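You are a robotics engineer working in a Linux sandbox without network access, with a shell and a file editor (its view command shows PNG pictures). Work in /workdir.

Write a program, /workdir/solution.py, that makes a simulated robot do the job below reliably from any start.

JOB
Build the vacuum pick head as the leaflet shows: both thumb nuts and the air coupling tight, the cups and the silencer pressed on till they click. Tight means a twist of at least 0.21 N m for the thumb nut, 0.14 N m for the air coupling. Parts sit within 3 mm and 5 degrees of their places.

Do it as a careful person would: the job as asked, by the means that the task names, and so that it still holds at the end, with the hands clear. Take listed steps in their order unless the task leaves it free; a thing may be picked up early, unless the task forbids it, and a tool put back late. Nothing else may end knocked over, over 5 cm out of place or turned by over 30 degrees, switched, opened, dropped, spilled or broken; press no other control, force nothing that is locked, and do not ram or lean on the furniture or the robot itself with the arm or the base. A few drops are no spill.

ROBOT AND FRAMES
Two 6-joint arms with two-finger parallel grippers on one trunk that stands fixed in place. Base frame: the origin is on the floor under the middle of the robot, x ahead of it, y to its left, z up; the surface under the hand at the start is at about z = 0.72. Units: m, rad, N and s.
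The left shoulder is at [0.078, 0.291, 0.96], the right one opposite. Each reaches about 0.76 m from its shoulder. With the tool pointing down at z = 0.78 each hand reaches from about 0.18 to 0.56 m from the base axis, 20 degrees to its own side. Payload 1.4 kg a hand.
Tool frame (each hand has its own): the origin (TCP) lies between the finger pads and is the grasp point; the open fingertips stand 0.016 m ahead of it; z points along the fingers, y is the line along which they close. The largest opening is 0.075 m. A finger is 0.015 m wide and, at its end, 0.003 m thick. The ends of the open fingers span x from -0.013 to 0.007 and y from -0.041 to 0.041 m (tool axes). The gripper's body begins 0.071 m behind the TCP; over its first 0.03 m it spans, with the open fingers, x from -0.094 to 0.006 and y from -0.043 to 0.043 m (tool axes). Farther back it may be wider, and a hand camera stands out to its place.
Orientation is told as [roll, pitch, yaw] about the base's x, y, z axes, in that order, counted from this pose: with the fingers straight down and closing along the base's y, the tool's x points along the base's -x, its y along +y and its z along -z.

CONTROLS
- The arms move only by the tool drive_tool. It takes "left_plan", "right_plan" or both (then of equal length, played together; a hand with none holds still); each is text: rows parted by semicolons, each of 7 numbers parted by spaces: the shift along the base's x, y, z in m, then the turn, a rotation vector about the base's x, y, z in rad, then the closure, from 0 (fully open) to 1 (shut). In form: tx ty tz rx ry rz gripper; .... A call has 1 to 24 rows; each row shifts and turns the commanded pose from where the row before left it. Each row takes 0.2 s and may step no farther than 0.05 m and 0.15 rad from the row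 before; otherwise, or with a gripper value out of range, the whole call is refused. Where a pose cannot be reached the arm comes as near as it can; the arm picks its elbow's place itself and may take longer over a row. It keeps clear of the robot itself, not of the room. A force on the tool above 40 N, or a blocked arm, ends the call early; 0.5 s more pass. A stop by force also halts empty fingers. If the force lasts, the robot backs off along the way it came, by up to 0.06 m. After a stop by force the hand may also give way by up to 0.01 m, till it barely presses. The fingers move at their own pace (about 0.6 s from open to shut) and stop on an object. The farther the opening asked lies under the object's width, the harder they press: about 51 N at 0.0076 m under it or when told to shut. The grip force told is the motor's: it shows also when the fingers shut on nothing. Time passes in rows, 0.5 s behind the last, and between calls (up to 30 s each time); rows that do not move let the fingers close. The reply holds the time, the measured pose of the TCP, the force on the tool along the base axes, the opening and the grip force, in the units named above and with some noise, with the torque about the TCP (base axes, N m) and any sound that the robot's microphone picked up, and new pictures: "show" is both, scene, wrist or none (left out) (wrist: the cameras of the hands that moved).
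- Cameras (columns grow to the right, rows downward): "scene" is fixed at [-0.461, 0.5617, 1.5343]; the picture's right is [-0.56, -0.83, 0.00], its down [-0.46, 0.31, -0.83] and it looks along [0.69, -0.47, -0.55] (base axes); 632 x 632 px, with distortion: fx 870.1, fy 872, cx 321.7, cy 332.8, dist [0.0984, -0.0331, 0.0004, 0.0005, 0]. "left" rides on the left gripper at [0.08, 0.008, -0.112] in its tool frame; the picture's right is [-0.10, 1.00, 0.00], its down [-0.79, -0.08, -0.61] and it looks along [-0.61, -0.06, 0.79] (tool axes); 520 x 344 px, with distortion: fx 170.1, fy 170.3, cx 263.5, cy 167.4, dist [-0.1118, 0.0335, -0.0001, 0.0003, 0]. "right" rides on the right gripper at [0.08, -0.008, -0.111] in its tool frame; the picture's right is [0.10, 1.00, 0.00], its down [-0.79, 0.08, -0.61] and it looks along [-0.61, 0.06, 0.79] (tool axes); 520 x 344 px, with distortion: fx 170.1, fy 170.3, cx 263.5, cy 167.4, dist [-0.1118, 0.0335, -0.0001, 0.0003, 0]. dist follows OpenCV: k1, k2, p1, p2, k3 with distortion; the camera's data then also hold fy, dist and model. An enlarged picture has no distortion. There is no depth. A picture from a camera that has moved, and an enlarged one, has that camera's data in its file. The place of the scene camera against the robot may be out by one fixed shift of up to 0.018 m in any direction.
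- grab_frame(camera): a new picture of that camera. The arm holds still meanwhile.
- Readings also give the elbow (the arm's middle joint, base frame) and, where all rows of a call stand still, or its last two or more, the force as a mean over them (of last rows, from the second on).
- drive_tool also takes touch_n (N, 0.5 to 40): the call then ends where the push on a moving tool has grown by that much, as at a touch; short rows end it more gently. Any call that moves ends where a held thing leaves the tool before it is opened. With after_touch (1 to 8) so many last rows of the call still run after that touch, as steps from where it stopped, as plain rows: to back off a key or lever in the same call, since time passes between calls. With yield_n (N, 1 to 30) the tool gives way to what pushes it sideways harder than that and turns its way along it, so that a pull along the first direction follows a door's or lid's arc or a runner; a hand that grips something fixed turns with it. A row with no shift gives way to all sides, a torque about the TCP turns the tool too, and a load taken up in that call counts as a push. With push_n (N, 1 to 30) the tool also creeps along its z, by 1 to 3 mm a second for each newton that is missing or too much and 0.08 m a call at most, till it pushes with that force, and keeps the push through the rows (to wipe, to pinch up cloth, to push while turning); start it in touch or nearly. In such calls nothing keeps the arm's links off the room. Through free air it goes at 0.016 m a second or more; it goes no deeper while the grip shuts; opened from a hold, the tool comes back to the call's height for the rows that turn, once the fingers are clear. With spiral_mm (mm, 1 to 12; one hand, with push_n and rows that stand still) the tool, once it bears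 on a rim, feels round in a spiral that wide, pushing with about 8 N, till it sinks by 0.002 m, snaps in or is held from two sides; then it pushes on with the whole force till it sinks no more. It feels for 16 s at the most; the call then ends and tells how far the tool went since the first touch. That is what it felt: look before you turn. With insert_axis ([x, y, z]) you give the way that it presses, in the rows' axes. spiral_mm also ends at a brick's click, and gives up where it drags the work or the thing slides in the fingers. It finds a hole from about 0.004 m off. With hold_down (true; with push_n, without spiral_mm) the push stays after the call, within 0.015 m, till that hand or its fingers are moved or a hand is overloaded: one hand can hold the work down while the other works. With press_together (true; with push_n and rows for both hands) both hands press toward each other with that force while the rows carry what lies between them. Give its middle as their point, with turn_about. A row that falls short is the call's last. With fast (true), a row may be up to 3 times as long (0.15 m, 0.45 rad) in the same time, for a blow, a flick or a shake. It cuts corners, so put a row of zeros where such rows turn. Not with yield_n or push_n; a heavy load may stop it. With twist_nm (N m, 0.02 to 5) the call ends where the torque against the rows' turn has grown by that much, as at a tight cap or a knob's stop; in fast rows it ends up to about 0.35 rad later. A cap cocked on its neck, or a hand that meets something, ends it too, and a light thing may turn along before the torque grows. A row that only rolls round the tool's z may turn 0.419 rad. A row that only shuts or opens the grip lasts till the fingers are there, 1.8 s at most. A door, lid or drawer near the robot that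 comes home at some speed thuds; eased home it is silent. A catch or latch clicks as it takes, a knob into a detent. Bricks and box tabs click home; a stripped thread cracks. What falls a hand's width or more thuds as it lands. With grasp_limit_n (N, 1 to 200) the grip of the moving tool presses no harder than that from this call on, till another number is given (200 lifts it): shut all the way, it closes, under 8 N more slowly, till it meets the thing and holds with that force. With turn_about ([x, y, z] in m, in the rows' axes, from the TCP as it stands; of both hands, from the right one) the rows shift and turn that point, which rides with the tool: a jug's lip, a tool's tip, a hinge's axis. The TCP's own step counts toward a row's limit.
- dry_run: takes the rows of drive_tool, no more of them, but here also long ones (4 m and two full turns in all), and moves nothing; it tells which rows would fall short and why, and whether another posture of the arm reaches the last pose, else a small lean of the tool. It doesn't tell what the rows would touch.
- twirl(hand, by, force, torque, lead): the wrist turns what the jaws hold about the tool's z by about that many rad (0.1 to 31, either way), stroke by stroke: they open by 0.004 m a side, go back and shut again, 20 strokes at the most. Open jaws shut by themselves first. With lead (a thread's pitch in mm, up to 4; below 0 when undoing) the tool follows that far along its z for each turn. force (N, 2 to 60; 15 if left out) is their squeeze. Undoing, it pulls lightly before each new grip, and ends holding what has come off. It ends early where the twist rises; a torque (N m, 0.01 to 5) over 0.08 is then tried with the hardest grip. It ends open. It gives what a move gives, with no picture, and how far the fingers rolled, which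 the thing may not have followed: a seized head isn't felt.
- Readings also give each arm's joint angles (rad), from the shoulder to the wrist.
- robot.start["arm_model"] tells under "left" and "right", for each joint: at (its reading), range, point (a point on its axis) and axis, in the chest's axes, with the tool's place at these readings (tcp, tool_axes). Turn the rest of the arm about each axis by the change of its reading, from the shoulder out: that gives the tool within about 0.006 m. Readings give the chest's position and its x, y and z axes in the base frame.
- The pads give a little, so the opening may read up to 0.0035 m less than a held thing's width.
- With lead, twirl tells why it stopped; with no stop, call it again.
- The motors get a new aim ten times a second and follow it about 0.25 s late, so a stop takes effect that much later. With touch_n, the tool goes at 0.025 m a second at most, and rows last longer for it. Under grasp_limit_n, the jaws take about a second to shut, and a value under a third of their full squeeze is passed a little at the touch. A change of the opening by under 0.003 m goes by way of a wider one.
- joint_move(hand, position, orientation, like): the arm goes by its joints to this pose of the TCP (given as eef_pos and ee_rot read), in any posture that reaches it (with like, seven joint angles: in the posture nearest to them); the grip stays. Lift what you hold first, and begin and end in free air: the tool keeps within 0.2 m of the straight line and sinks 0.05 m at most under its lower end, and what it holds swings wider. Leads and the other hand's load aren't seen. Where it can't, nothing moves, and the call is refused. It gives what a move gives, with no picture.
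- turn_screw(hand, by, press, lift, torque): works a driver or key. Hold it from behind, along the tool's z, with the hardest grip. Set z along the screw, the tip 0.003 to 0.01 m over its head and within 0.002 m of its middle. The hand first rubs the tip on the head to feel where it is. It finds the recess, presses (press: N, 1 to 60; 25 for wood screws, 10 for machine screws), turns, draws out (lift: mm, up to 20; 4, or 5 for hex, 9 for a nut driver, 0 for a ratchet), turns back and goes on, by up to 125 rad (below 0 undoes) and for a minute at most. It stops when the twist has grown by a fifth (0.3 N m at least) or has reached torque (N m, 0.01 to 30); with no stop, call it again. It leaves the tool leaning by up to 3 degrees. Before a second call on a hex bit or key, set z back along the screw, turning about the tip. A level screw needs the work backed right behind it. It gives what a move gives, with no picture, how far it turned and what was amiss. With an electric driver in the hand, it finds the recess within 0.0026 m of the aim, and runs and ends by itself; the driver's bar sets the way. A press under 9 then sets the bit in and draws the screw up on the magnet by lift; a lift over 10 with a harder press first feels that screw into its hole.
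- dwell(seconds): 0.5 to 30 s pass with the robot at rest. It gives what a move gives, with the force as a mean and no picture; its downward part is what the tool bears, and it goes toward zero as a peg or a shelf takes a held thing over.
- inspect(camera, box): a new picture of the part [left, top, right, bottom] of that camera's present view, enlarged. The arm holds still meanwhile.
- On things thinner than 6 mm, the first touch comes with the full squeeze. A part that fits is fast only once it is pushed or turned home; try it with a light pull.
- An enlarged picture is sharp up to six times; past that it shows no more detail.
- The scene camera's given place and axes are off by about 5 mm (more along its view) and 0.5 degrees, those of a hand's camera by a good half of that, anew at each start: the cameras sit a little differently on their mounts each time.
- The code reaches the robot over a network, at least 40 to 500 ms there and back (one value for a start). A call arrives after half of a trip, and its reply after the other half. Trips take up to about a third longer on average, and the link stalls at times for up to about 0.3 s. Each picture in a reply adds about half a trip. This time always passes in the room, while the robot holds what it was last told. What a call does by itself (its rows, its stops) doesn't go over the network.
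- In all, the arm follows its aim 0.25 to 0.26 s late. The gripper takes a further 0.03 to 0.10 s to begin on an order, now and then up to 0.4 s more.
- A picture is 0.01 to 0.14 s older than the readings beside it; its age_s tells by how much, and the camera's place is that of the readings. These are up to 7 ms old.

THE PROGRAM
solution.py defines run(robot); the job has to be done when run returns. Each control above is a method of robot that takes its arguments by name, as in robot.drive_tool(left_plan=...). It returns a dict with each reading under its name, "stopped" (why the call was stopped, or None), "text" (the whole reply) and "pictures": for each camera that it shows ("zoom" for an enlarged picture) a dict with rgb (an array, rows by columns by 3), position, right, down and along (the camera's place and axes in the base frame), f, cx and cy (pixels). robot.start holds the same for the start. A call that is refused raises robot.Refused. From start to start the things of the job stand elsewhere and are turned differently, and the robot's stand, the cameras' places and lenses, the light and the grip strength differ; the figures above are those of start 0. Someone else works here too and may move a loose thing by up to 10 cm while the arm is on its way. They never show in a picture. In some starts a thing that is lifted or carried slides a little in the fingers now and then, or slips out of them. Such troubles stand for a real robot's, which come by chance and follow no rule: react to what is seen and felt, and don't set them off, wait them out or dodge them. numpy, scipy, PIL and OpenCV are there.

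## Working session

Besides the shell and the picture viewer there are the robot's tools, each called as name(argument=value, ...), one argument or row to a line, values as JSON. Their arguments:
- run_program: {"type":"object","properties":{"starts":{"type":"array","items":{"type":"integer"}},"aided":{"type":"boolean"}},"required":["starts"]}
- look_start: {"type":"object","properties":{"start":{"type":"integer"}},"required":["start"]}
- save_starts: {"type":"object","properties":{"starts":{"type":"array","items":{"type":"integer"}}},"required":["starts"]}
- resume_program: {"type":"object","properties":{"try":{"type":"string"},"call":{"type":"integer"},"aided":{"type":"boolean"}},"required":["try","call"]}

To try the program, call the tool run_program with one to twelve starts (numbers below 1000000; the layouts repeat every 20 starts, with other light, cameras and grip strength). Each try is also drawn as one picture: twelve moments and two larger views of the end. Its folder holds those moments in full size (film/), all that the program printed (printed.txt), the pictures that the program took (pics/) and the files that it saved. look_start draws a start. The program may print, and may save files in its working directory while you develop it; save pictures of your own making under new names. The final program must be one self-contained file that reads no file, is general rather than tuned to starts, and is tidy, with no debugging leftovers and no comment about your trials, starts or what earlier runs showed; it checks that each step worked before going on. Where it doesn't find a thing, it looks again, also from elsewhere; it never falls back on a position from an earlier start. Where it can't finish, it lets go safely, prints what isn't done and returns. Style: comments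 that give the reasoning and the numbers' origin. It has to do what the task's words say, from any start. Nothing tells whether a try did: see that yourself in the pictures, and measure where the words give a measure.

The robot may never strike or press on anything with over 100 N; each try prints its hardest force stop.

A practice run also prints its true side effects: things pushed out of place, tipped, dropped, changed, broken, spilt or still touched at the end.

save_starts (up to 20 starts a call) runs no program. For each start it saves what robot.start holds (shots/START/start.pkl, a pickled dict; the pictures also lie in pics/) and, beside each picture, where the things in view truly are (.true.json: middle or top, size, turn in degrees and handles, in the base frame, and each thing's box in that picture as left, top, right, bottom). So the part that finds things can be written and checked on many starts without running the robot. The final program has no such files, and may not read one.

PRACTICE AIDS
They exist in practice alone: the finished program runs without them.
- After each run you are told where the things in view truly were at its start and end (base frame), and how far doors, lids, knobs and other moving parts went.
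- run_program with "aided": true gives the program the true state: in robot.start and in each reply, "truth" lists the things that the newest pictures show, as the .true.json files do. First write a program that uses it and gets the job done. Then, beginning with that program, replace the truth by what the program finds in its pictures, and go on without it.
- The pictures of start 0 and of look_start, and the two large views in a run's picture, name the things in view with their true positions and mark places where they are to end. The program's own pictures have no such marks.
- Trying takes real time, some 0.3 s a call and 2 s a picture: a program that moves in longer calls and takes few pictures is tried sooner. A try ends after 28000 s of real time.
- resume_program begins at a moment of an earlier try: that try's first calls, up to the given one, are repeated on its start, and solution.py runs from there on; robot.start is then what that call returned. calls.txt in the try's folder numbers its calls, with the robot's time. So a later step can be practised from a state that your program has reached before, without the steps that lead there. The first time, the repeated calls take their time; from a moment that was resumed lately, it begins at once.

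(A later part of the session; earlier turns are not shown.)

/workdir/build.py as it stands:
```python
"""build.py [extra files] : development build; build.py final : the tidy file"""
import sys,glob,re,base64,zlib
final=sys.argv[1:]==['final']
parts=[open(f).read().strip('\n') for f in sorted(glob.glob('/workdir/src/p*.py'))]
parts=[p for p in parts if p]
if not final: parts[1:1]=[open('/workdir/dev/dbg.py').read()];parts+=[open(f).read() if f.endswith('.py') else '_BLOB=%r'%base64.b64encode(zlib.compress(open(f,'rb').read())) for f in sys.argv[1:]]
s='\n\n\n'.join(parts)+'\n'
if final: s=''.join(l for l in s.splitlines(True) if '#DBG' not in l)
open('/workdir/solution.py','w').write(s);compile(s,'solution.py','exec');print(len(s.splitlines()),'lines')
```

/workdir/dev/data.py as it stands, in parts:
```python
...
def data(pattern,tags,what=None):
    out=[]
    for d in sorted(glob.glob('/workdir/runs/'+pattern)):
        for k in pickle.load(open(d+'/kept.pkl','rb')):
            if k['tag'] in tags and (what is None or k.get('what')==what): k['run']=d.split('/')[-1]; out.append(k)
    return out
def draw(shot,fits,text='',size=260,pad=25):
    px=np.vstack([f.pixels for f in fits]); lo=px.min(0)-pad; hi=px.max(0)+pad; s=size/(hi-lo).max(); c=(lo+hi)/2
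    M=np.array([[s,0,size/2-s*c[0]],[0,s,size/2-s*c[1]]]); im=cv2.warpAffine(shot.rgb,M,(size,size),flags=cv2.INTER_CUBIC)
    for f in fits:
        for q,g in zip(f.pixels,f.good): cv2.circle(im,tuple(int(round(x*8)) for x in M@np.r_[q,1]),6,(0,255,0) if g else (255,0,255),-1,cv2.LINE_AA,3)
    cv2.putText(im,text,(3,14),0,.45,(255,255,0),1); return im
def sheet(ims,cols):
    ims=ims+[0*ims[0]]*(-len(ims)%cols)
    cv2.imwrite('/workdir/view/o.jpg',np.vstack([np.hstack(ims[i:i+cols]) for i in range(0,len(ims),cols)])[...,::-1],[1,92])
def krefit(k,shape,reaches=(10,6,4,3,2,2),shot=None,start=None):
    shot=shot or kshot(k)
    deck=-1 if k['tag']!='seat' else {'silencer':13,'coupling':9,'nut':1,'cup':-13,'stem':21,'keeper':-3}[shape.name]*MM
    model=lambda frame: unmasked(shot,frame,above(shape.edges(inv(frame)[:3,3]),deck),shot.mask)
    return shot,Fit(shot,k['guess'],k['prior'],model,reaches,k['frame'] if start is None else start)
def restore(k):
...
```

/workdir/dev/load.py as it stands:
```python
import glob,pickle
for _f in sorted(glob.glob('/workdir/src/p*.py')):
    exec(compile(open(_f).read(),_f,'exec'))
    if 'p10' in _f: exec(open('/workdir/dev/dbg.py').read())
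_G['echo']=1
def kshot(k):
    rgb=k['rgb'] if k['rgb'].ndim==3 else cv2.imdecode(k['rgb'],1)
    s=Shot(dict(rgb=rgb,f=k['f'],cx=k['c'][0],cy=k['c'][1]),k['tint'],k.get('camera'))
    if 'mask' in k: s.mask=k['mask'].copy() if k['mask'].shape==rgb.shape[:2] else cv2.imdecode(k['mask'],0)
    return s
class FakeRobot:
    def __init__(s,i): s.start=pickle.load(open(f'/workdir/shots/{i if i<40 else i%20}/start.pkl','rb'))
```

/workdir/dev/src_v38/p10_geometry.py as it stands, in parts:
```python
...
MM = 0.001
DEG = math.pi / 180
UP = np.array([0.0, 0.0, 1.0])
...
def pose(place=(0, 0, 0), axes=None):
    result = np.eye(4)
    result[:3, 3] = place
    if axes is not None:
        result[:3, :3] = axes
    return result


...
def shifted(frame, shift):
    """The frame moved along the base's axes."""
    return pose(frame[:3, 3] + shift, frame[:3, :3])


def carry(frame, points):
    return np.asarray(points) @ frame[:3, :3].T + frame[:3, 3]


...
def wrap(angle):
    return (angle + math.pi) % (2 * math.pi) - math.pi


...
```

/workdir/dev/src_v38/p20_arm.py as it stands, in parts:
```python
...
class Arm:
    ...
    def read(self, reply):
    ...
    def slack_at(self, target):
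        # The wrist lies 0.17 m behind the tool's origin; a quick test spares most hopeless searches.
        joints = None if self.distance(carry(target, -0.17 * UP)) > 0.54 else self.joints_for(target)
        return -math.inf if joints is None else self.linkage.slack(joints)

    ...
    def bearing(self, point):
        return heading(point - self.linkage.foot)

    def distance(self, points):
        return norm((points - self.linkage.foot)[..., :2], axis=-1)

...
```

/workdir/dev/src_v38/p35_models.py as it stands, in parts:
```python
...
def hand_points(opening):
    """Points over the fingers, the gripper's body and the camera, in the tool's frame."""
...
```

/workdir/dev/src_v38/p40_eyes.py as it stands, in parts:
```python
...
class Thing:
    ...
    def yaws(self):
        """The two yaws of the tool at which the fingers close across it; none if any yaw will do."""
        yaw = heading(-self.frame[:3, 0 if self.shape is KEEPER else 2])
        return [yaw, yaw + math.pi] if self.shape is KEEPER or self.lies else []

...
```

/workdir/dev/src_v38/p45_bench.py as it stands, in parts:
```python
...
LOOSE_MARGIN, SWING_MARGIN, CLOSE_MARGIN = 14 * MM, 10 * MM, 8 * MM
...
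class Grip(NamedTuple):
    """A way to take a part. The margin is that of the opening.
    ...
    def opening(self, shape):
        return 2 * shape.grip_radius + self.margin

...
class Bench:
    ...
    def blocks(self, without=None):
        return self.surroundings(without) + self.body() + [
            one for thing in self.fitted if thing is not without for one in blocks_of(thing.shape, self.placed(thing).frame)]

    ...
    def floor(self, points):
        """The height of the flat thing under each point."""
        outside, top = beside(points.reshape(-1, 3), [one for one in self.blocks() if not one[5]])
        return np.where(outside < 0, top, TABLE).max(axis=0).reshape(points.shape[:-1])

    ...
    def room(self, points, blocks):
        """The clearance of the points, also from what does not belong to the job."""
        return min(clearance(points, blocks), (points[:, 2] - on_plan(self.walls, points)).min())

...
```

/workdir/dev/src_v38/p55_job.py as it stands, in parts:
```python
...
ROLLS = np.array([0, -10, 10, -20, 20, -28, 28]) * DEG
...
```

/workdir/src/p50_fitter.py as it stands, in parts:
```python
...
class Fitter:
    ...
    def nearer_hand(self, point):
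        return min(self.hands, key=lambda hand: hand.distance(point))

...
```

run_program(
  starts=[26,35,21,30],
  aided=true,
)

```text
start 26: the program ran to its end; ended at 4111 s after 2088 calls; force stops 0; side effects: none; picture: runs/038_start26/film.png
truly, at the start (base frame, m): vacuum manifold middle [0.516, -0.057, 0.749], turned 85.0 degrees; brass stem middle [0.366, 0.24, 0.759], turned -108.0 degrees; brass stem middle [0.351, 0.192, 0.759], turned -108.0 degrees; brass stem middle [0.414, 0.224, 0.759], turned -108.0 degrees; brass stem middle [0.449, 0.189, 0.74], turned -75.0 degrees; brass stem middle [0.461, 0.209, 0.759], turned -108.0 degrees; brass stem middle [0.446, 0.161, 0.759], turned -108.0 degrees; keeper plate middle [0.416, -0.042, 0.74], turned -89.0 degrees; suction cup middle [0.43, -0.273, 0.744], turned -92.0 degrees; suction cup middle [0.429, -0.323, 0.744], turned -92.0 degrees; suction cup middle [0.48, -0.274, 0.744], turned -92.0 degrees; suction cup middle [0.479, -0.324, 0.744], turned -92.0 degrees; suction cup middle [0.53, -0.276, 0.744], turned -92.0 degrees; suction cup middle [0.529, -0.326, 0.744], turned -92.0 degrees; thumb nut middle [0.58, -0.277, 0.739], turned -92.0 degrees; thumb nut middle [0.579, -0.327, 0.739], turned -92.0 degrees
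truly, at the end (base frame, m): vacuum manifold middle [0.516, -0.057, 0.749], turned 85.0 degrees; brass stem middle [0.483, -0.134, 0.761], turned -144.0 degrees; brass stem middle [0.486, -0.102, 0.761], turned -122.0 degrees; brass stem middle [0.489, -0.071, 0.761], turned -139.0 degrees; brass stem middle [0.498, 0.025, 0.761], turned 95.0 degrees; brass stem middle [0.495, -0.007, 0.761], turned 104.0 degrees; brass stem middle [0.491, -0.038, 0.761], turned -145.0 degrees; keeper plate middle [0.491, -0.055, 0.762], turned -95.0 degrees; suction cup middle [0.489, -0.071, 0.792], turned -97.0 degrees; suction cup middle [0.483, -0.134, 0.792], turned 110.0 degrees; suction cup middle [0.498, 0.025, 0.792], turned -66.0 degrees; suction cup middle [0.495, -0.007, 0.792], turned -146.0 degrees; suction cup middle [0.491, -0.038, 0.792], turned -170.0 degrees; suction cup middle [0.486, -0.102, 0.792], turned 135.0 degrees; thumb nut middle [0.502, 0.071, 0.781], turned -53.0 degrees; thumb nut middle [0.517, -0.129, 0.734], turned -98.0 degrees
Not yet: the stem has slipped out of the left hand.
Not yet: the stem has slipped out of the right hand.
Not yet: the stem is not seen properly in the right hand.
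Not yet: the right hand cannot reach [0.48 0.   0.77].
Not yet: the stem has slipped out of the left hand.
Not yet: the stem is not seen properly in the left hand.
Not yet: the keeper has slipped out of the right hand.
Not yet: the nut has slipped out of the right hand.
Not yet: no nut is found within reach.
Not yet: no nut is found within reach.
Not yet: no nut is found within reach.
Not yet: no nut is found within reach.
GIVEN UP the nut at -126 mm along the manifold
Not yet: the cup has slipped out of the right hand.
Not yet: the cup has slipped out of the right hand.
Not yet: the cup has slipped out of the right hand.
Not yet: the cup has slipped out of the right hand.
Not yet: the coupling has slipped out of the left hand.
Not yet: no coupling is found within reach.
Not yet: no coupling is found within reach.
Not yet: no coupling is found within reach.
GIVEN UP the coupling at -32 mm along the manifold
Not done: the nut at -126 mm along the manifold; the coupling at -32 mm along the manifold.

start 35: the program ran to its end; ended at 4103 s after 1700 calls; force stops 0; side effects: none; picture: runs/038_start35/film.png
truly, at the start (base frame, m): vacuum manifold middle [0.488, -0.062, 0.749], turned -94.0 degrees; brass stem middle [0.43, 0.246, 0.759], turned -105.0 degrees; brass stem middle [0.417, 0.198, 0.759], turned -105.0 degrees; brass stem middle [0.478, 0.233, 0.759], turned -105.0 degrees; brass stem middle [0.465, 0.185, 0.759], turned -105.0 degrees; brass stem middle [0.526, 0.22, 0.759], turned -105.0 degrees; brass stem middle [0.513, 0.171, 0.759], turned -105.0 degrees; keeper plate middle [0.363, -0.042, 0.74], turned -88.0 degrees; suction cup middle [0.389, -0.281, 0.744], turned -96.0 degrees; suction cup middle [0.384,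 -0.33, 0.744], turned -96.0 degrees; suction cup middle [0.439, -0.286, 0.744], turned -96.0 degrees; suction cup middle [0.434, -0.335, 0.744], turned -96.0 degrees; suction cup middle [0.489, -0.291, 0.744], turned -96.0 degrees; suction cup middle [0.483, -0.341, 0.744], turned -96.0 degrees; thumb nut middle [0.538, -0.296, 0.739], turned -96.0 degrees; thumb nut middle [0.533, -0.346, 0.739], turned -96.0 degrees
truly, at the end (base frame, m): vacuum manifold middle [0.488, -0.062, 0.749], turned -94.0 degrees; brass stem middle [0.51, -0.112, 0.761], turned -141.0 degrees; brass stem middle [0.508, -0.144, 0.761], turned -139.0 degrees; brass stem middle [0.515, -0.048, 0.761], turned -136.0 degrees; brass stem middle [0.512, -0.08, 0.761], turned -114.0 degrees; brass stem middle [0.516, -0.016, 0.761], turned -125.0 degrees; keeper plate middle [0.513, -0.064, 0.762], turned -94.0 degrees; suction cup middle [0.519, 0.015, 0.792], turned -73.0 degrees; suction cup middle [0.508, -0.144, 0.792], turned -61.0 degrees; suction cup middle [0.515, -0.048, 0.792], turned -38.0 degrees; suction cup middle [0.516, -0.016, 0.792], turned -37.0 degrees; suction cup middle [0.51, -0.112, 0.792], turned -156.0 degrees; suction cup middle [0.512, -0.08, 0.792], turned -164.0 degrees; thumb nut middle [0.522, 0.062, 0.781], turned -58.0 degrees; thumb nut middle [0.626, 0.017, 0.734], turned -99.0 degrees; air coupling middle [0.526, 0.195, 0.745], turned -116.0 degrees
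Not yet: the nut has slipped out of the right hand.
Not yet: the nut has slipped out of the right hand.
Not yet: no nut is found within reach.
Not yet: no nut is found within reach.
Not yet: no nut is found within reach.
GIVEN UP the nut at +126 mm along the manifold
Not yet: the cup has slipped out of the right hand.
Not yet: the cup has slipped out of the right hand.
Not yet: the coupling has slipped out of the left hand.
Not yet: no coupling is found within reach.
Not yet: no coupling is found within reach.
Not yet: no coupling is found within reach.
GIVEN UP the coupling at -32 mm along the manifold
Not yet: the silencer has slipped out of the left hand.
Not done: the nut at +126 mm along the manifold; the coupling at -32 mm along the manifold.

start 21: the program ran to its end; ended at 5797 s after 2550 calls; force stops 0; side effects: none; picture: runs/038_start21/film.png
truly, at the start (base frame, m): vacuum manifold middle [0.562, -0.06, 0.749], turned -79.0 degrees; brass stem middle [0.381, 0.243, 0.759], turned -106.0 degrees; brass stem middle [0.368, 0.194, 0.759], turned -106.0 degrees; brass stem middle [0.43, 0.229, 0.759], turned -106.0 degrees; brass stem middle [0.428, 0.192, 0.759], turned -140.0 degrees; brass stem middle [0.478, 0.215, 0.759], turned -106.0 degrees; brass stem middle [0.464, 0.167, 0.759], turned -106.0 degrees; keeper plate middle [0.411, -0.079, 0.74], turned -105.0 degrees; suction cup middle [0.437, -0.312, 0.744], turned -77.0 degrees; suction cup middle [0.448, -0.361, 0.744], turned -77.0 degrees; suction cup middle [0.485, -0.301, 0.744], turned -77.0 degrees; suction cup middle [0.496, -0.35, 0.744], turned -77.0 degrees; suction cup middle [0.534, -0.29, 0.744], turned -77.0 degrees; suction cup middle [0.545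, -0.338, 0.744], turned -77.0 degrees; thumb nut middle [0.583, -0.279, 0.739], turned -77.0 degrees; thumb nut middle [0.594, -0.327, 0.739], turned -77.0 degrees
truly, at the end (base frame, m): vacuum manifold middle [0.531, -0.064, 0.749], turned -70.0 degrees; brass stem middle [0.561, -0.069, 0.761], turned -133.0 degrees; brass stem middle [0.584, -0.13, 0.761], turned -146.0 degrees; brass stem middle [0.349, -0.301, 0.729], turned 100.0 degrees; brass stem middle [0.573, -0.1, 0.761], turned -172.0 degrees; brass stem middle [0.55, -0.039, 0.761], turned -130.0 degrees; brass stem middle [0.489, 0.09, 0.729], turned -28.0 degrees; keeper plate middle [0.555, -0.055, 0.762], turned -70.0 degrees; suction cup middle [0.522, 0.016, 0.778], turned -45.0 degrees; suction cup middle [0.531, -0.015, 0.778], turned -46.0 degrees; suction cup middle [0.452, -0.192, 0.732], turned -64.0 degrees; suction cup middle [0.584, -0.13, 0.792], turned -52.0 degrees; suction cup middle [0.547, -0.213, 0.732], turned -69.0 degrees; suction cup middle [0.543, -0.338, 0.744], turned -77.0 degrees; thumb nut middle [0.569, -0.19, 0.734], turned -128.0 degrees; thumb nut middle [0.512, 0.064, 0.781], turned -35.0 degrees
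has slipped out of the left hand.
Not yet: the stem has slipped out of the left hand.
Not yet: a stem is not where it was.
Not yet: a stem is not where it was.
GIVEN UP the stem at -48 mm along the manifold
Not yet: a stem is not where it was.
Not yet: a stem is not where it was.
Not yet: a stem is not where it was.
Not yet: a stem is not where it was.
GIVEN UP the stem at -80 mm along the manifold
Not yet: the keeper has slipped out of the left hand.
Not yet: the nut has slipped out of the right hand.
Not yet: the nut has slipped out of the right hand.
Not yet: no nut is found within reach.
Not yet: no nut is found within reach.
Not yet: no nut is found within reach.
GIVEN UP the nut at +126 mm along the manifold
Not yet: the cup at -80 mm along the manifold is not seen there.
Not yet: the cup has slipped out of the right hand.
Not yet: the cup at -80 mm along the manifold is not seen there.
Not yet: the cup at -80 mm along the manifold is not seen there.
GIVEN UP the cup at -80 mm along the manifold
Not yet: the cup has slipped out of the right hand.
Not yet: the cup at -48 mm along the manifold is not seen there.
Not yet: the manifold is not found.
Not yet: the manifold is not found.
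GIVEN UP the cup at -48 mm along the manifold
Not yet: the manifold is not where it was.
Not yet: the manifold is not found.
Not yet: the manifold is not found.
Not yet: the manifold is not found.
GIVEN UP the cup at -16 mm along the manifold
Not yet: the cup has slipped out of the right hand.
Not yet: the manifold is not found.
Not yet: the manifold is not found.
Not yet: the manifold is not found.
GIVEN UP the cup at +16 mm along the manifold
Not yet: the cup has slipped out of the right hand.
Not yet: the manifold is not found.
Not yet: the manifold is not found.
Not yet: the manifold is not found.
GIVEN UP the cup at +48 mm along the manifold
Not yet: the coupling has slipped out of the left hand.
Not yet: no coupling is found within reach.
Not yet: the manifold is not found.
Not yet: the manifold is not found.
GIVEN UP the coupling at -32 mm along the manifold
Not yet: the silencer has slipped out of the left hand.
Not done: the stem at -80 mm along the manifold; the stem at -48 mm along the manifold; the nut at +126 mm along the manifold; the cup at -80 mm along the manifold; the cup at -48 mm along the manifold; the cup at -16 mm along the manifold; the cup at +16 mm along the manifold; the cup at +48 mm along the manifold; the coupling at -32 mm along the manifold.

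start 30: the program ran to its end; ended at 2151 s after 1363 calls; force stops 0; side effects: none; picture: runs/038_start30/film.png
truly, at the start (base frame, m): vacuum manifold middle [0.54, 0.064, 0.749], turned -97.0 degrees; brass stem middle [0.374, 0.297, 0.759], turned -101.0 degrees; brass stem middle [0.393, 0.267, 0.759], turned -67.0 degrees; brass stem middle [0.409, 0.311, 0.759], turned -79.0 degrees; brass stem middle [0.439, 0.286, 0.759], turned -67.0 degrees; brass stem middle [0.465, 0.352, 0.759], turned -67.0 degrees; brass stem middle [0.485, 0.306, 0.759], turned -67.0 degrees; keeper plate middle [0.363, -0.024, 0.74], turned -85.0 degrees; suction cup middle [0.49, -0.184, 0.744], turned -103.0 degrees; suction cup middle [0.479, -0.233, 0.744], turned -103.0 degrees; suction cup middle [0.539, -0.195, 0.744], turned -103.0 degrees; suction cup middle [0.528, -0.244, 0.744], turned -103.0 degrees; suction cup middle [0.588, -0.207, 0.744], turned -103.0 degrees; suction cup middle [0.576, -0.255, 0.744], turned -103.0 degrees; thumb nut middle [0.636, -0.218, 0.739], turned -103.0 degrees; thumb nut middle [0.625, -0.267, 0.739], turned -103.0 degrees
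truly, at the end (base frame, m): vacuum manifold middle [0.514, 0.064, 0.749], turned -98.0 degrees; brass stem middle [0.529, -0.019, 0.761], turned -135.0 degrees; brass stem middle [0.534, 0.013, 0.761], turned -93.0 degrees; brass stem middle [0.538, 0.045, 0.761], turned -109.0 degrees; brass stem middle [0.542, 0.076, 0.761], turned -92.0 degrees; brass stem middle [0.551, 0.14, 0.761], turned 102.0 degrees; brass stem middle [0.547, 0.108, 0.761], turned -89.0 degrees; keeper plate middle [0.54, 0.061, 0.762], turned -98.0 degrees; suction cup middle [0.551, 0.14, 0.792], turned -73.0 degrees; suction cup middle [0.547, 0.108, 0.792], turned -72.0 degrees; suction cup middle [0.542, 0.076, 0.792], turned -77.0 degrees; suction cup middle [0.529, -0.019, 0.792], turned -130.0 degrees; suction cup middle [0.534, 0.013, 0.792], turned -70.0 degrees; suction cup middle [0.538, 0.045, 0.792], turned -72.0 degrees; thumb nut middle [0.558, 0.185, 0.781], turned -44.0 degrees; thumb nut middle [0.523, -0.064, 0.781], turned -106.0 degrees
Not yet: the stem has slipped out of the left hand.
Not yet: the nut has slipped out of the left hand.
Not yet: the nut has slipped out of the right hand.
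Not yet: the cup has slipped out of the right hand.
Not yet: the coupling has slipped out of the left hand.
Not yet: the silencer has slipped out of the left hand.
Not yet: a silencer is not where it was.
The pick head is built.
```

```bash
cd /workdir; python3 build.py; cat > dev/tr.py <<'EOF'
import sys,re
run,a,b=sys.argv[1],int(sys.argv[2]),int(sys.argv[3]); last=None
for l in open('/workdir/runs/%s/trace.txt'%run):
    m=re.match(r'\[(\d+) \d+s\] +(\S+)',l)
    if not m or not a<=int(m[1])<=b: continue
    if m[2] in ('plan','TROUBLE','lying','part','set','stock','DONE','DROP','clutter','GIVEN','REPLY','not')+tuple(sys.argv[4:]):
        if m[2]=='lying' and last==(m[1],'lying'): continue
        last=(m[1],m[2]); print(m[1],re.sub(r' +',' ',l[l.index(']')+2:].replace('mm along the manifold','').replace('array','').replace('PIC',''))[:170].strip())
EOF
for s in 26 35; do grep -n "GIVEN\|DROP nut\|DROP coup" runs/038_start$s/trace.txt | cut -c1-80; done; python3 dev/tr.py 038_start35 0 9999 | awk '/DROP nut/{f=1} /GIVEN/{print; f=0} /DROP coup/{f=1} f' | head -70
```

```text
2317 lines
215:[782 1291s] DROP nut [ 0.521 -0.116  0.869]
265:[1046 1778s] GIVEN UP the nut at -126 mm along the manifold
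470:[1740 3055s] DROP coupling [0.5   0.063 0.861]
551:[2052 4036s] GIVEN UP the coupling at -32 mm along the manifold
105:[299 362s] DROP nut [ 0.513 -0.338  0.851]
128:[389 480s] DROP nut [ 0.496 -0.284  0.861]
208:[689 1387s] GIVEN UP the nut at +126 mm along the manifold
384:[1187 2521s] DROP coupling [0.551 0.197 0.844]
479:[1519 3571s] GIVEN UP the coupling at -32 mm along the manifold
299 DROP nut [ 0.513 -0.338 0.851]
300 REPLY right None heard: thud
301 TROUBLE the nut has slipped out of the right hand [([0.503, -0.311, 0.739], 178.0, 180)]
348 stock stem:0 keeper:0 nut:2 cup:6 coupling:1 silencer:1 least 0.61 lying []
348 plan the nut at -126 right 2.23 [ 0.536 -0.292 0.741] [0. 0. 1.] 1.00 lean 32.00 14.00 9.50 roll 0.00
351 part 84/0.81 nut [-0.487 -0.625 -0.029 -0.113 0.135 -0. ]
376 DONE the nut at -126 7.72 [[0.488, -0.062, -94.0]]
376 plan the nut at +126 right 2.36 [ 0.502 -0.308 0.741] [0. 0. 1.] -81.02 lean 16.00 14.00 9.50 roll 0.00
379 part 68/0.76 nut [-1.1 4.8 -0.7 -0. -0.1 -0. ]
389 DROP nut [ 0.496 -0.284 0.861]
391 TROUBLE the nut has slipped out of the right hand [([0.626, 0.017, 0.734], -99.0, 90)]
441 lying 94/0.46 nut 0.39 [ 0.674 -0.259 0.725] [0.747 0.122 0.654] ['nut']
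441 clutter 0.20 [0.454 0.008 0.73 ]
451 lying 105/0.43 nut 0.38 [0.464 0.007 0.766] [ 0. 0.9 -0.4] ['nut']
451 clutter 0.13 [0.502 0.098 0.73 ]
460 lying 48/0.38 nut 0.33 [0.498 0.071 0.749] [-1. -0. -0.] ['nut']
460 clutter 0.13 [ 0.536 -0.086 0.73 ]
470 lying 76/0.99 nut 0.57 [ 0.53 -0.105 0.732] [ 1. -0.1 -0.1] ['nut']
470 stock stem:0 keeper:0 nut:1 cup:6 coupling:1 silencer:1 least 0.55 lying [('nut', ([ 0.53, -0.1 , 0.73]), ([ 0.99, -0.08, -0.08]))]
470 TROUBLE no nut is found within reach [([0.626, 0.017, 0.734], -99.0, 90)]
521 lying 121/0.59 nut 0.48 [ 0.651 -0.167 0.736] [-0.732 -0.112 -0.672] ['nut']
521 clutter 0.14 [0.452 0.006 0.73 ]
531 lying 91/0.38 nut 0.37 [0.462 0.007 0.767] [ 0.1 0.9 -0.3] ['nut']
531 clutter 0.14 [ 0.49 -0.082 0.764]
541 lying 72/0.31 nut 0.42 [ 0.483 -0.098 0.763] [-0.9 0.1 -0.3] ['nut']
541 clutter 0.12 [ 0.488 -0.108 0.764]
550 lying 33/0.29 nut 0.50 [ 0.484 -0.127 0.755] [-1. 0.1 -0.3] ['nut']
550 clutter 0.11 [0.48 0.028 0.73 ]
560 lying 49/0.28 nut 0.41 [0.493 0.026 0.756] [-0.871 0.098 -0.481] ['nut']
560 clutter 0.10 [ 0.466 -0.09 0.764]
570 lying 162/0.61 nut 0.52 [ 0.49 -0.102 0.773] [-1. 0.1 -0.1] ['nut']
570 clutter 0.10 [0.528 0.026 0.776]
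580 lying 111/0.65 nut 0.40 [0.53 0.014 0.77 ] [-1. 0.1 0.1] ['nut']
580 stock stem:0 keeper:0 nut:0 cup:6 coupling:1 silencer:1 least 0.64 lying []
580 TROUBLE no nut is found within reach [([0.626, 0.017, 0.734], -99.0, 90)]
631 lying 78/0.38 nut 0.45 [ 0.63 -0.089 0.727] [-0.719 -0.109 -0.686] ['nut']
631 clutter 0.16 [0.45 0.006 0.73 ]
641 lying 69/0.29 nut 0.23 [0.457 0. 0.762] [ 0.439 -0.777 0.451] ['nut']
641 clutter 0.13 [ 0.486 -0.104 0.764]
651 lying 147/0.72 nut 0.49 [ 0.483 -0.132 0.771] [-1. 0.1 0. ] ['nut']
651 clutter 0.13 [ 0.49 -0.074 0.764]
660 lying 23/0.22 nut 0.40 [ 0.493 -0.077 0.776] [1. 0. 0.3] ['nut']
660 clutter 0.09 [ 0.446 -0.084 0.764]
669 lying 85/0.41 nut 0.39 [ 0.436 -0.088 0.768] [-1. 0.1 0.1] ['nut']
669 clutter 0.09 [0.476 0.008 0.73 ]
679 lying 138/0.71 nut 0.44 [0.475 0.003 0.73 ] [ 0.1 0.9 -0.4] ['nut']
679 clutter 0.08 [ 0.492 -0.042 0.764]
689 lying 50/0.25 nut 0.44 [ 0.485 -0.022 0.758] [-0.9 0.1 -0.4] ['nut']
689 stock stem:0 keeper:0 nut:0 cup:6 coupling:1 silencer:1 least 0.65 lying []
689 TROUBLE no nut is found within reach [([0.626, 0.017, 0.734], -99.0, 90)]
689 GIVEN UP the nut at +126
1187 DROP coupling [0.551 0.197 0.844]
1188 REPLY left None heard: thud
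1189 TROUBLE the coupling has slipped out of the left hand []
1246 lying 113/0.76 coupling 0.76 [0.511 0.207 0.739] [-0.898 0.441 -0.009] ['coupling']
1250 lying 60/0.58 nut 0.43 [ 0.692 -0.251 0.737] [ 0.1 -0. 1. ] ['nut']
1250 clutter 0.16 [0.452 0.004 0.73 ]
1260 lying 10/0.48 nut 0.08 [ 0.444 -0.02 0.739] [0.871 0.119 0.476] ['nut']
1260 clutter 0.14 [ 0.49 -0.086 0.764]
1270 lying 31/0.30 nut 0.49 [ 0.495 -0.066 0.776] [ 0.9 -0. 0.3] ['nut']
1270 clutter 0.11 [ 0.49 -0.06 0.764]
1279 lying 34/0.33 nut 0.38 [ 0.491 -0.082 0.782] [ 1. -0. 0.2] ['nut']
1279 clutter 0.10 [0.478 0.006 0.73 ]
1289 lying 123/0.69 nut 0.41 [0.492 0.015 0.756] [-1. 0.1 -0. ] ['nut']
1289 clutter 0.10 [ 0.486 -0.112 0.764]
1299 lying 148/0.73 nut 0.52 [ 0.485 -0.133 0.767] [-1. 0.1 0. ] ['nut']
1299 clutter 0.10 [ 0.464 -0.098 0.764]
1308 lying 141/0.69 nut 0.48 [ 0.485 -0.126 0.78 ] [-1. 0.1 -0.1] ['nut']
1308 stock stem:0 keeper:0 nut:0 cup:0 coupling:1 silencer:1 least 0.78 lying [('coupling', ([0.51, 0.21, 0.74]), ([-0.9 , 0.44, -0.01]))]
1308 TROUBLE no coupling is found within reach []
```

```bash
cd /workdir && python3 dev/tr.py 038_start26 0 9999 | awk '/DROP nut/{f=1} /GIVEN/{print; f=0} /DROP coup/{f=1} f' | grep -v "clutter\|nut 0\.[0-4]" | head -40; echo; python3 dev/tr.py 038_start21 0 1200 load| awk '/DROP stem/{f=1} /plan the keeper/{f=0} f' | grep -v "clutter" | head -90
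```

```text
782 DROP nut [ 0.521 -0.116 0.869]
783 REPLY right None heard: thud
784 TROUBLE the nut has slipped out of the right hand [([0.517, -0.129, 0.734], -98.0, 90)]
840 lying 181/0.70 nut 0.67 [ 0.506 -0.126 0.734] [-1. 0.1 0. ] ['nut']
840 stock stem:0 keeper:0 nut:2 cup:6 coupling:1 silencer:1 least 0.61 lying [('nut', ([ 0.51, -0.13, 0.73]), ([-0.99, 0.14, 0. ]))]
840 plan the nut at +126 right 2.02 [ 0.57 -0.278 0.741] [0. 0. 1.] 2.51 lean 24.00 14.00 9.50 roll 0.00
843 part 97/0.93 nut [-1.7 1.1 -1.5 -0.2 0.3 -0. ]
867 DONE the nut at +126 7.86 [[0.516, -0.057, 85.0]]
867 TROUBLE no nut is found within reach [([0.517, -0.129, 0.734], -98.0, 90)]
923 lying 173/0.67 nut 0.63 [ 0.506 -0.127 0.734] [-1. 0.1 0. ] ['nut']
923 stock stem:0 keeper:0 nut:1 cup:6 coupling:1 silencer:1 least 0.60 lying [('nut', ([ 0.51, -0.13, 0.73]), ([-0.99, 0.14, 0. ]))]
923 TROUBLE no nut is found within reach [([0.517, -0.129, 0.734], -98.0, 90)]
980 lying 169/0.65 nut 0.63 [ 0.506 -0.126 0.735] [-1. 0.1 0. ] ['nut']
980 stock stem:0 keeper:0 nut:1 cup:6 coupling:1 silencer:1 least 0.61 lying [('nut', ([ 0.51, -0.13, 0.73]), ([-0.99, 0.13, 0.01]))]
980 TROUBLE no nut is found within reach [([0.517, -0.129, 0.734], -98.0, 90)]
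1046 lying 176/0.67 nut 0.66 [ 0.506 -0.126 0.734] [-1. 0.1 0. ] ['nut']
1046 stock stem:0 keeper:0 nut:1 cup:6 coupling:1 silencer:1 least 0.61 lying [('nut', ([ 0.51, -0.13, 0.73]), ([-0.99, 0.13, 0.01]))]
1046 TROUBLE no nut is found within reach [([0.517, -0.129, 0.734], -98.0, 90)]
1046 GIVEN UP the nut at -126
1740 DROP coupling [0.5 0.063 0.861]
1742 TROUBLE the coupling has slipped out of the left hand []
1799 lying 175/0.68 nut 0.55 [ 0.507 -0.125 0.738] [-1. 0.1 0. ] ['nut']
1809 lying 98/0.65 coupling 0.73 [0.531 0.173 0.724] [ 0.3 0.9 -0.3] ['nut', 'coupling']
1866 lying 215/0.82 nut 0.66 [ 0.507 -0.127 0.736] [-1. 0.1 0. ] ['nut']
1866 stock stem:0 keeper:0 nut:1 cup:0 coupling:1 silencer:1 least 0.70 lying [('coupling', ([0.53, 0.17, 0.72]), ([ 0.31, 0.92, -0.25])), ('nut', ([ 0.51, -0.13, 0.74]), ([-0
1866 TROUBLE no coupling is found within reach []
1923 lying 179/0.69 nut 0.59 [ 0.507 -0.126 0.739] [-1. 0.1 -0. ] ['nut']
1933 lying 97/0.64 coupling 0.70 [0.531 0.174 0.723] [ 0.3 0.9 -0.3] ['coupling']
1933 stock stem:0 keeper:0 nut:1 cup:0 coupling:1 silencer:1 least 0.63 lying [('nut', ([ 0.51, -0.13, 0.74]), ([-0.99, 0.13, -0. ])), ('coupling', ([0.53, 0.17, 0.72]), ([ 0.
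1933 TROUBLE no coupling is found within reach []
1994 lying 121/0.80 coupling 0.74 [0.53 0.174 0.723] [ 0.3 0.9 -0.3] ['nut', 'coupling']
2004 lying 141/0.69 nut 0.53 [ 0.514 -0.125 0.745] [-1. 0.1 0.1] ['nut']
2052 lying 80/0.48 nut 0.55 [0.519 0.059 0.75 ] [ 1. -0.1 -0.2] ['nut']
2052 stock stem:0 keeper:0 nut:0 cup:0 coupling:1 silencer:1 least 0.68 lying [('coupling', ([0.53, 0.17, 0.72]), ([ 0.31, 0.91, -0.26]))]
2052 TROUBLE no coupling is found within reach []
2052 GIVEN UP the coupling at -32

209 DROP stem [ 0.531 -0.003 0.866]
211 TROUBLE the stem has slipped out of the left hand [([0.51, -0.074, 0.763], -136.0, 98)]
268 lying 159/0.95 stem 0.89 [ 0.519 -0.081 0.762] [ 0.595 -0.793 -0.128] ['stem']
268 stock stem:3 keeper:1 nut:2 cup:6 coupling:1 silencer:1 least 0.61 lying [('stem', ([ 0.52, -0.08, 0.76]), ([ 0.6 , -0.79, -0.13]))]
268 plan the stem at -16 right 22.28 [ 0.519 -0.081 0.762] [ 0.595 -0.793 -0.128] 306.87 lean 0.00 14.00 9.00 roll 0.00
271 part 121/0.93 stem [ 0.3 -1.2 0.2 -0.1 -0. -0.1]
279 load 76/0.81 stem [-0.3 -0.6 -0.4 -1.7 0. 0. ]
283 load 89/0.95 stem [-0.091 0.029 -0.117 0.018 0.008 0. ]
287 set down [-0.9 -0.4 1.5 -0. 0.2 -0.1]
290 plan the stem at -16 left 1.98 [0.482 0.212 0.768] [0. 0. 1.] -11.95 lean 32.00 14.00 36.00 roll 0.00
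294 part 110/0.89 stem [-1.5 1.9 1. 0.3 0.1 -0. ]
302 load 100/0.94 stem [ 0. 0. -0.1 -0. 1. -0. ]
305 load 95/0.90 stem [ 0.141 -0.02 -0.065 -0.03 -0.027 -0. ]
317 DONE the stem at -16 0.14 [[0.531, -0.064, -70.0]]
317 plan the stem at -48 left 1.98 [0.47 0.166 0.768] [0. 0. 1.] -18.35 lean 32.00 14.00 36.00 roll 0.00
320 part 114/0.94 stem [-3.2 -0.9 1. 0.1 0.1 -0. ]
328 load 99/0.94 stem [-0.5 0.2 -0. 0.2 1.1 -0. ]
329 DROP stem [0.47 0.134 0.845]
331 TROUBLE the stem has slipped out of the left hand [([0.349, -0.301, 0.729], 100.0, 98), ([0.465, 0.106, 0.729], 66.0, 98)]
388 lying 142/0.97 stem 0.87 [ 0.35 -0.295 0.728] [-0.1 1. -0.1] ['stem']
398 lying 152/0.91 stem 0.85 [0.471 0.111 0.728] [ 0.3 0.9 -0.1] ['stem']
398 stock stem:2 keeper:1 nut:2 cup:6 coupling:1 silencer:1 least 0.54 lying [('stem', ([ 0.35, -0.29, 0.73]), ([-0.09, 0.99, -0.15])), ('stem', ([0.47, 0.11, 0.73]), ([ 0.31
398 plan the stem at -48 left 11.81 [0.471 0.111 0.728] [ 0.3 0.9 -0.1] -108.06 lean 46.00 14.00 36.00 roll 0.00
402 part 88/0.76 stem [ 0.857 0.357 0.01 -0.665 0.319 -0.137]
410 TROUBLE the stem has slipped out of the left hand [([0.349, -0.301, 0.729], 100.0, 98), ([0.469, 0.101, 0.728], 127.0, 98)]
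467 lying 148/0.88 stem 0.84 [0.496 0.096 0.727] [ 0.4 0.9 -0.1] ['stem']
477 lying 145/0.97 stem 0.86 [ 0.35 -0.295 0.728] [-0.1 1. -0.1] ['stem']
477 stock stem:2 keeper:1 nut:2 cup:6 coupling:1 silencer:1 least 0.62 lying [('stem', ([0.5 , 0.1 , 0.73]), ([ 0.38, 0.92, -0.13])), ('stem', ([ 0.35, -0.29, 0.73]), ([-0.09
477 plan the stem at -48 left 11.83 [0.496 0.096 0.727] [ 0.4 0.9 -0.1] -112.26 lean 46.00 14.00 36.00 roll 0.00
481 part 0/0.00 stem [ 0.144 0.019 -0.168 0.006 0.022 -0.018]
481 TROUBLE a stem is not where it was [([0.349, -0.301, 0.729], 100.0, 98), ([0.488, 0.091, 0.729], -27.0, 98)]
538 lying 152/0.89 stem 0.83 [0.495 0.096 0.727] [ 0.4 0.9 -0.1] ['stem']
548 lying 141/0.97 stem 0.87 [ 0.35 -0.294 0.728] [-0.1 1. -0.1] ['stem']
548 stock stem:2 keeper:1 nut:2 cup:6 coupling:1 silencer:1 least 0.58 lying [('stem', ([0.49, 0.1 , 0.73]), ([ 0.38, 0.92, -0.13])), ('stem', ([ 0.35, -0.29, 0.73]), ([-0.09
548 plan the stem at -48 left 11.83 [0.495 0.096 0.727] [ 0.4 0.9 -0.1] -112.28 lean 46.00 14.00 36.00 roll 0.00
552 part 9/0.23 stem [-0.482 0.482 -0.751 0.072 0.09 0.037]
552 TROUBLE a stem is not where it was [([0.349, -0.301, 0.729], 100.0, 98), ([0.488, 0.091, 0.729], -27.0, 98)]
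552 GIVEN UP the stem at -48
555 plan the stem at -80 left 11.83 [0.495 0.096 0.727] [ 0.4 0.9 -0.1] -112.28 lean 46.00 14.00 36.00 roll 0.00
558 part 10/0.25 stem [ 0.034 0.158 -0.508 0.084 0.059 0.008]
558 TROUBLE a stem is not where it was [([0.349, -0.301, 0.729], 100.0, 98), ([0.488, 0.091, 0.729], -27.0, 98)]
614 lying 142/0.98 stem 0.88 [ 0.35 -0.295 0.728] [-0.1 1. -0.1] ['stem']
624 lying 149/0.89 stem 0.83 [0.495 0.096 0.727] [ 0.4 0.9 -0.1] ['stem']
624 stock stem:2 keeper:1 nut:2 cup:6 coupling:1 silencer:1 least 0.58 lying [('stem', ([ 0.35, -0.29, 0.73]), ([-0.09, 0.99, -0.15])), ('stem', ([0.49, 0.1 , 0.73]), ([ 0.38
624 plan the stem at -80 left 11.83 [0.495 0.096 0.727] [ 0.4 0.9 -0.1] -112.28 lean 46.00 14.00 36.00 roll 0.00
628 part 3/0.07 stem [ 0.298 0.052 -0.391 -0.045 -0.09 -0.037]
628 TROUBLE a stem is not where it was [([0.349, -0.301, 0.729], 100.0, 98), ([0.488, 0.091, 0.729], -27.0, 98)]
685 lying 149/0.88 stem 0.83 [0.496 0.096 0.727] [ 0.4 0.9 -0.1] ['stem']
695 lying 144/0.98 stem 0.88 [ 0.35 -0.295 0.728] [-0.1 1. -0.1] ['stem']
695 stock stem:2 keeper:1 nut:2 cup:6 coupling:1 silencer:1 least 0.59 lying [('stem', ([0.5 , 0.1 , 0.73]), ([ 0.38, 0.92, -0.13])), ('stem', ([ 0.35, -0.29, 0.73]), ([-0.09
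695 plan the stem at -80 left 11.83 [0.496 0.096 0.727] [ 0.4 0.9 -0.1] -112.29 lean 46.00 14.00 36.00 roll 0.00
699 part 2/0.05 stem [ 1.5 -0.7 0.5 -0.1 -0.1 -0.2]
699 TROUBLE a stem is not where it was [([0.349, -0.301, 0.729], 100.0, 98), ([0.488, 0.091, 0.729], -27.0, 98)]
756 lying 153/0.91 stem 0.83 [0.496 0.096 0.727] [ 0.4 0.9 -0.1] ['stem']
766 lying 144/0.98 stem 0.87 [ 0.35 -0.295 0.728] [-0.1 1. -0.1] ['stem']
766 stock stem:2 keeper:1 nut:2 cup:6 coupling:1 silencer:1 least 0.53 lying [('stem', ([0.5 , 0.1 , 0.73]), ([ 0.38, 0.92, -0.13])), ('stem', ([ 0.35, -0.29, 0.73]), ([-0.09
766 plan the stem at -80 left 11.83 [0.496 0.096 0.727] [ 0.4 0.9 -0.1] -112.30 lean 46.00 14.00 36.00 roll 0.00
770 part 0/0.00 stem [ 0.275 -0.244 0.427 -0.014 0.011 -0.033]
770 TROUBLE a stem is not where it was [([0.349, -0.301, 0.729], 100.0, 98), ([0.488, 0.091, 0.729], -27.0, 98)]
770 GIVEN UP the stem at -80
```

```bash
cd /workdir && cat > dev/n16.py <<'EOF'
exec(open('/workdir/dev/data.py').read())
ims=[]
for run,n,name in (('038_start26',1866,'coupling'),('038_start35',1308,'coupling'),('038_start26',867,'nut')):
    k=[k for k in data(run,('state',)) if k['n']==n][-1]; J=restore(k); B=J.bench
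    t=[t for t in B.loose if t.shape.name==name][0]; print(run,t.waist,t.frame[:3,2],B.floor(t.waist),[h.distance(t.waist) for h in J.hands])
    h=J.nearer_hand(t.waist); blocks=B.blocks(t)
    for yaw in t.yaws():
      for waist in t.shape.waists:
        for lean in (0,16,32,40):
            out=[]
            for roll in ROLLS:
                g=Grip(lean*DEG,CLOSE_MARGIN,waist,roll); T=g.pose(t,yaw,B.floor(t.waist))
                out.append('%5.1f/%5.2f'%(B.room(carry(T,hand_points(g.opening(t.shape))),blocks)*1e3,max(-9,min(h.slack_at(T),h.slack_at(shifted(T,45*MM*UP))))))
            print('%4.0f'%(wrap(yaw-h.bearing(t.waist))/DEG),'%.0f'%(waist*1e3),lean,*out)
    for x in [x for x in data(run,('lying',),name) if x['n']<=n][-3:]:
        s,f=krefit(x,t.shape,(2,)); ims.append(draw(s,[f],'%d'%x['n'],300,110))
sheet(ims,3)
EOF
python3 dev/n16.py
```

```text
038_start26 [0.53 0.17 0.72] [ 0.31  0.92 -0.25] 0.72 [np.float64(0.6672522354910752), np.float64(0.48735147232900194)]
 -94 34 0  -7.1/ 0.29  -6.6/-9.00  -7.9/ 0.47  -5.1/-9.00  -9.2/ 0.48  -7.6/-9.00  -9.9/ 0.48
 -94 34 16  -6.9/ 0.27  -6.5/-9.00  -7.7/ 0.37  -5.1/-9.00  -8.9/ 0.37  -7.6/-9.00 -10.3/ 0.37
 -94 34 32  -6.9/ 0.21  -6.5/-9.00  -7.6/ 0.24  -5.1/-9.00  -8.5/ 0.23  -7.6/-9.00  -9.9/ 0.22
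 -94 34 40  -6.9/ 0.15  -6.5/-9.00  -7.6/ 0.15  -5.1/-9.00  -9.2/ 0.13  -7.6/-9.00 -10.6/ 0.13
 -94 15 0  -7.3/ 0.29  -4.1/-9.00  -6.9/ 0.47  -0.3/-9.00  -7.0/ 0.52  -2.8/-9.00  -7.5/ 0.52
 -94 15 16  -7.1/ 0.28  -4.0/-9.00  -6.9/ 0.41  -0.3/-9.00  -7.2/ 0.41  -2.8/-9.00  -7.9/ 0.41
 -94 15 32  -7.2/ 0.24  -4.0/-9.00  -6.7/ 0.28  -0.3/-9.00  -7.4/ 0.28  -2.8/-9.00  -8.3/ 0.27
 -94 15 40  -7.2/ 0.19  -4.1/-9.00  -6.7/ 0.20  -0.3/-9.00  -7.3/ 0.19  -2.8/-9.00  -7.9/ 0.18
  86 34 0  -7.1/ 0.27  -7.9/ 0.45  -6.6/-9.00  -9.2/ 0.60  -5.1/-9.00  -9.9/ 0.68  -7.6/-9.00
  86 34 16  -7.0/ 0.29  -7.9/ 0.48  -6.6/-9.00  -9.0/ 0.58  -5.1/-9.00 -10.3/ 0.58  -7.6/-9.00
  86 34 32  -7.0/ 0.28  -7.7/ 0.46  -6.5/-9.00  -8.7/ 0.46  -5.1/-9.00  -9.9/ 0.46  -7.6/-9.00
  86 34 40  -8.5/ 0.26  -7.7/ 0.39  -7.5/-9.00  -9.2/ 0.38  -7.7/-9.00 -10.6/ 0.38  -8.6/-9.00
  86 15 0  -7.3/ 0.28  -6.9/ 0.46  -4.1/-9.00  -7.0/ 0.60  -0.3/-9.00  -7.5/ 0.64  -2.8/-9.00
  86 15 16  -7.3/ 0.29  -7.0/ 0.47  -4.1/-9.00  -7.2/ 0.54  -0.3/-9.00  -7.9/ 0.54  -2.8/-9.00
  86 15 32  -8.5/ 0.26  -6.8/ 0.41  -5.6/-9.00  -7.6/ 0.41  -6.9/-9.00  -8.4/ 0.41  -6.2/-9.00
  86 15 40  -9.2/ 0.23  -6.7/ 0.34  -6.9/-9.00  -7.4/ 0.33  -5.0/-9.00  -8.1/ 0.33  -9.6/-9.00
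038_start35 [0.51 0.21 0.74] [-0.9   0.44 -0.01] 0.732 [np.float64(0.6786005550992692), np.float64(0.4607396873490139)]
 -14 34 0  -8.8/ 0.25  -8.9/ 0.18  -4.1/ 0.30  -9.9/ 0.05  -2.7/ 0.33  -9.6/-9.00  -4.0/ 0.34
 -14 34 16  -8.0/ 0.52  -8.0/ 0.48  -3.5/ 0.56  -9.2/ 0.42  -1.6/ 0.58  -9.7/ 0.37  -4.0/ 0.60
 -14 34 32  -7.8/ 0.72  -7.6/ 0.68  -4.1/ 0.75  -8.9/ 0.64  -1.6/ 0.77  -9.8/ 0.61  -4.0/ 0.79
 -14 34 40  -7.6/ 0.80  -7.6/ 0.77  -4.1/ 0.83  -8.9/ 0.73  -1.6/ 0.85  -9.3/ 0.70  -4.0/ 0.86
 -14 15 0  -5.0/ 0.13  -2.2/-9.00  -4.2/ 0.19  -2.2/-9.00  -2.8/ 0.23  -3.8/-9.00  -3.8/ 0.25
 -14 15 16  -1.8/ 0.46  -1.5/ 0.41  -1.2/ 0.50  -2.1/ 0.35  -2.7/ 0.52  -3.8/ 0.29  -4.1/ 0.54
 -14 15 32  -1.3/ 0.67  -1.4/ 0.64  -1.1/ 0.70  -2.8/ 0.59  -2.3/ 0.72  -3.8/ 0.56  -3.8/ 0.74
 -14 15 40  -1.3/ 0.76  -1.5/ 0.73  -1.7/ 0.78  -2.8/ 0.69  -2.7/ 0.81  -4.3/ 0.66  -4.0/ 0.82
 166 34 0  -8.7/-0.84  -4.1/-0.91  -8.8/-0.76  -1.6/-0.97  -9.5/-0.68  -4.0/-1.03  -9.6/-0.60
 166 34 16  -8.8/-0.88  -4.1/-0.99  -8.9/-0.76  -1.6/-1.10  -9.8/-0.65  -4.0/-1.20  -8.9/-0.55
 166 34 32  -8.0/-9.00  -4.1/-9.00  -7.6/-9.00  -2.5/-9.00  -8.3/-9.00  -4.0/-9.00  -8.8/-9.00
 166 34 40  -7.3/-9.00  -4.1/-9.00  -7.2/-9.00  -2.5/-9.00  -8.2/-9.00  -4.6/-9.00  -8.4/-9.00
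 166 15 0  -4.5/-0.85  -1.2/-0.92  -4.2/-0.78  -2.8/-0.98  -5.2/-0.69  -3.8/-1.03  -6.5/-0.62
 166 15 16  -3.4/-0.89  -1.0/-0.99  -3.3/-0.78  -2.4/-1.11  -3.6/-9.00  -3.8/-1.20  -5.2/-9.00
 166 15 32  -3.2/-9.00  -0.4/-9.00  -3.3/-9.00  -2.2/-9.00  -3.3/-9.00  -3.8/-9.00  -4.1/-9.00
 166 15 40  -3.2/-9.00  -0.4/-9.00  -3.3/-9.00  -1.6/-9.00  -3.9/-9.00  -3.8/-9.00  -4.0/-9.00
038_start26 [ 0.51 -0.13  0.73] [-0.99  0.14  0.  ] 0.72 [np.float64(0.47837827176526576), np.float64(0.6168008611339876)]
 -29 10 0  -8.0/ 0.17 -10.1/-9.00  -6.1/ 0.28 -11.9/-9.00  -5.4/ 0.36 -13.7/-9.00  -3.7/ 0.41
 -29 10 16  -8.2/ 0.46  -9.9/ 0.37  -6.1/ 0.53 -11.5/ 0.24  -5.4/ 0.59 -13.6/ 0.08  -5.3/ 0.63
 -29 10 32  -8.0/ 0.65  -9.6/ 0.58  -8.2/ 0.71 -11.3/ 0.49 -11.2/ 0.76 -12.9/ 0.41 -13.2/ 0.80
 -29 10 40 -10.9/ 0.73 -11.0/ 0.66 -11.1/ 0.78 -12.0/ 0.59 -13.3/ 0.83 -13.4/ 0.53 -13.1/ 0.86
 151 10 0 -14.0/-0.54 -14.8/-0.59 -14.5/-0.48 -14.6/-0.64 -14.7/-0.40 -14.6/-0.67 -14.9/-0.33
 151 10 16  -8.0/-0.61  -9.4/-0.70 -10.3/-0.52  -9.6/-0.80 -12.2/-9.00 -11.2/-0.87 -14.2/-9.00
 151 10 32  -8.5/-9.00  -5.7/-9.00 -10.6/-9.00  -5.1/-9.00 -12.6/-9.00  -3.6/-1.08 -14.5/-9.00
 151 10 40  -8.5/-9.00  -5.9/-9.00 -10.9/-9.00  -5.2/-9.00 -12.9/-9.00  -3.4/-9.00 -15.0/-9.00
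```

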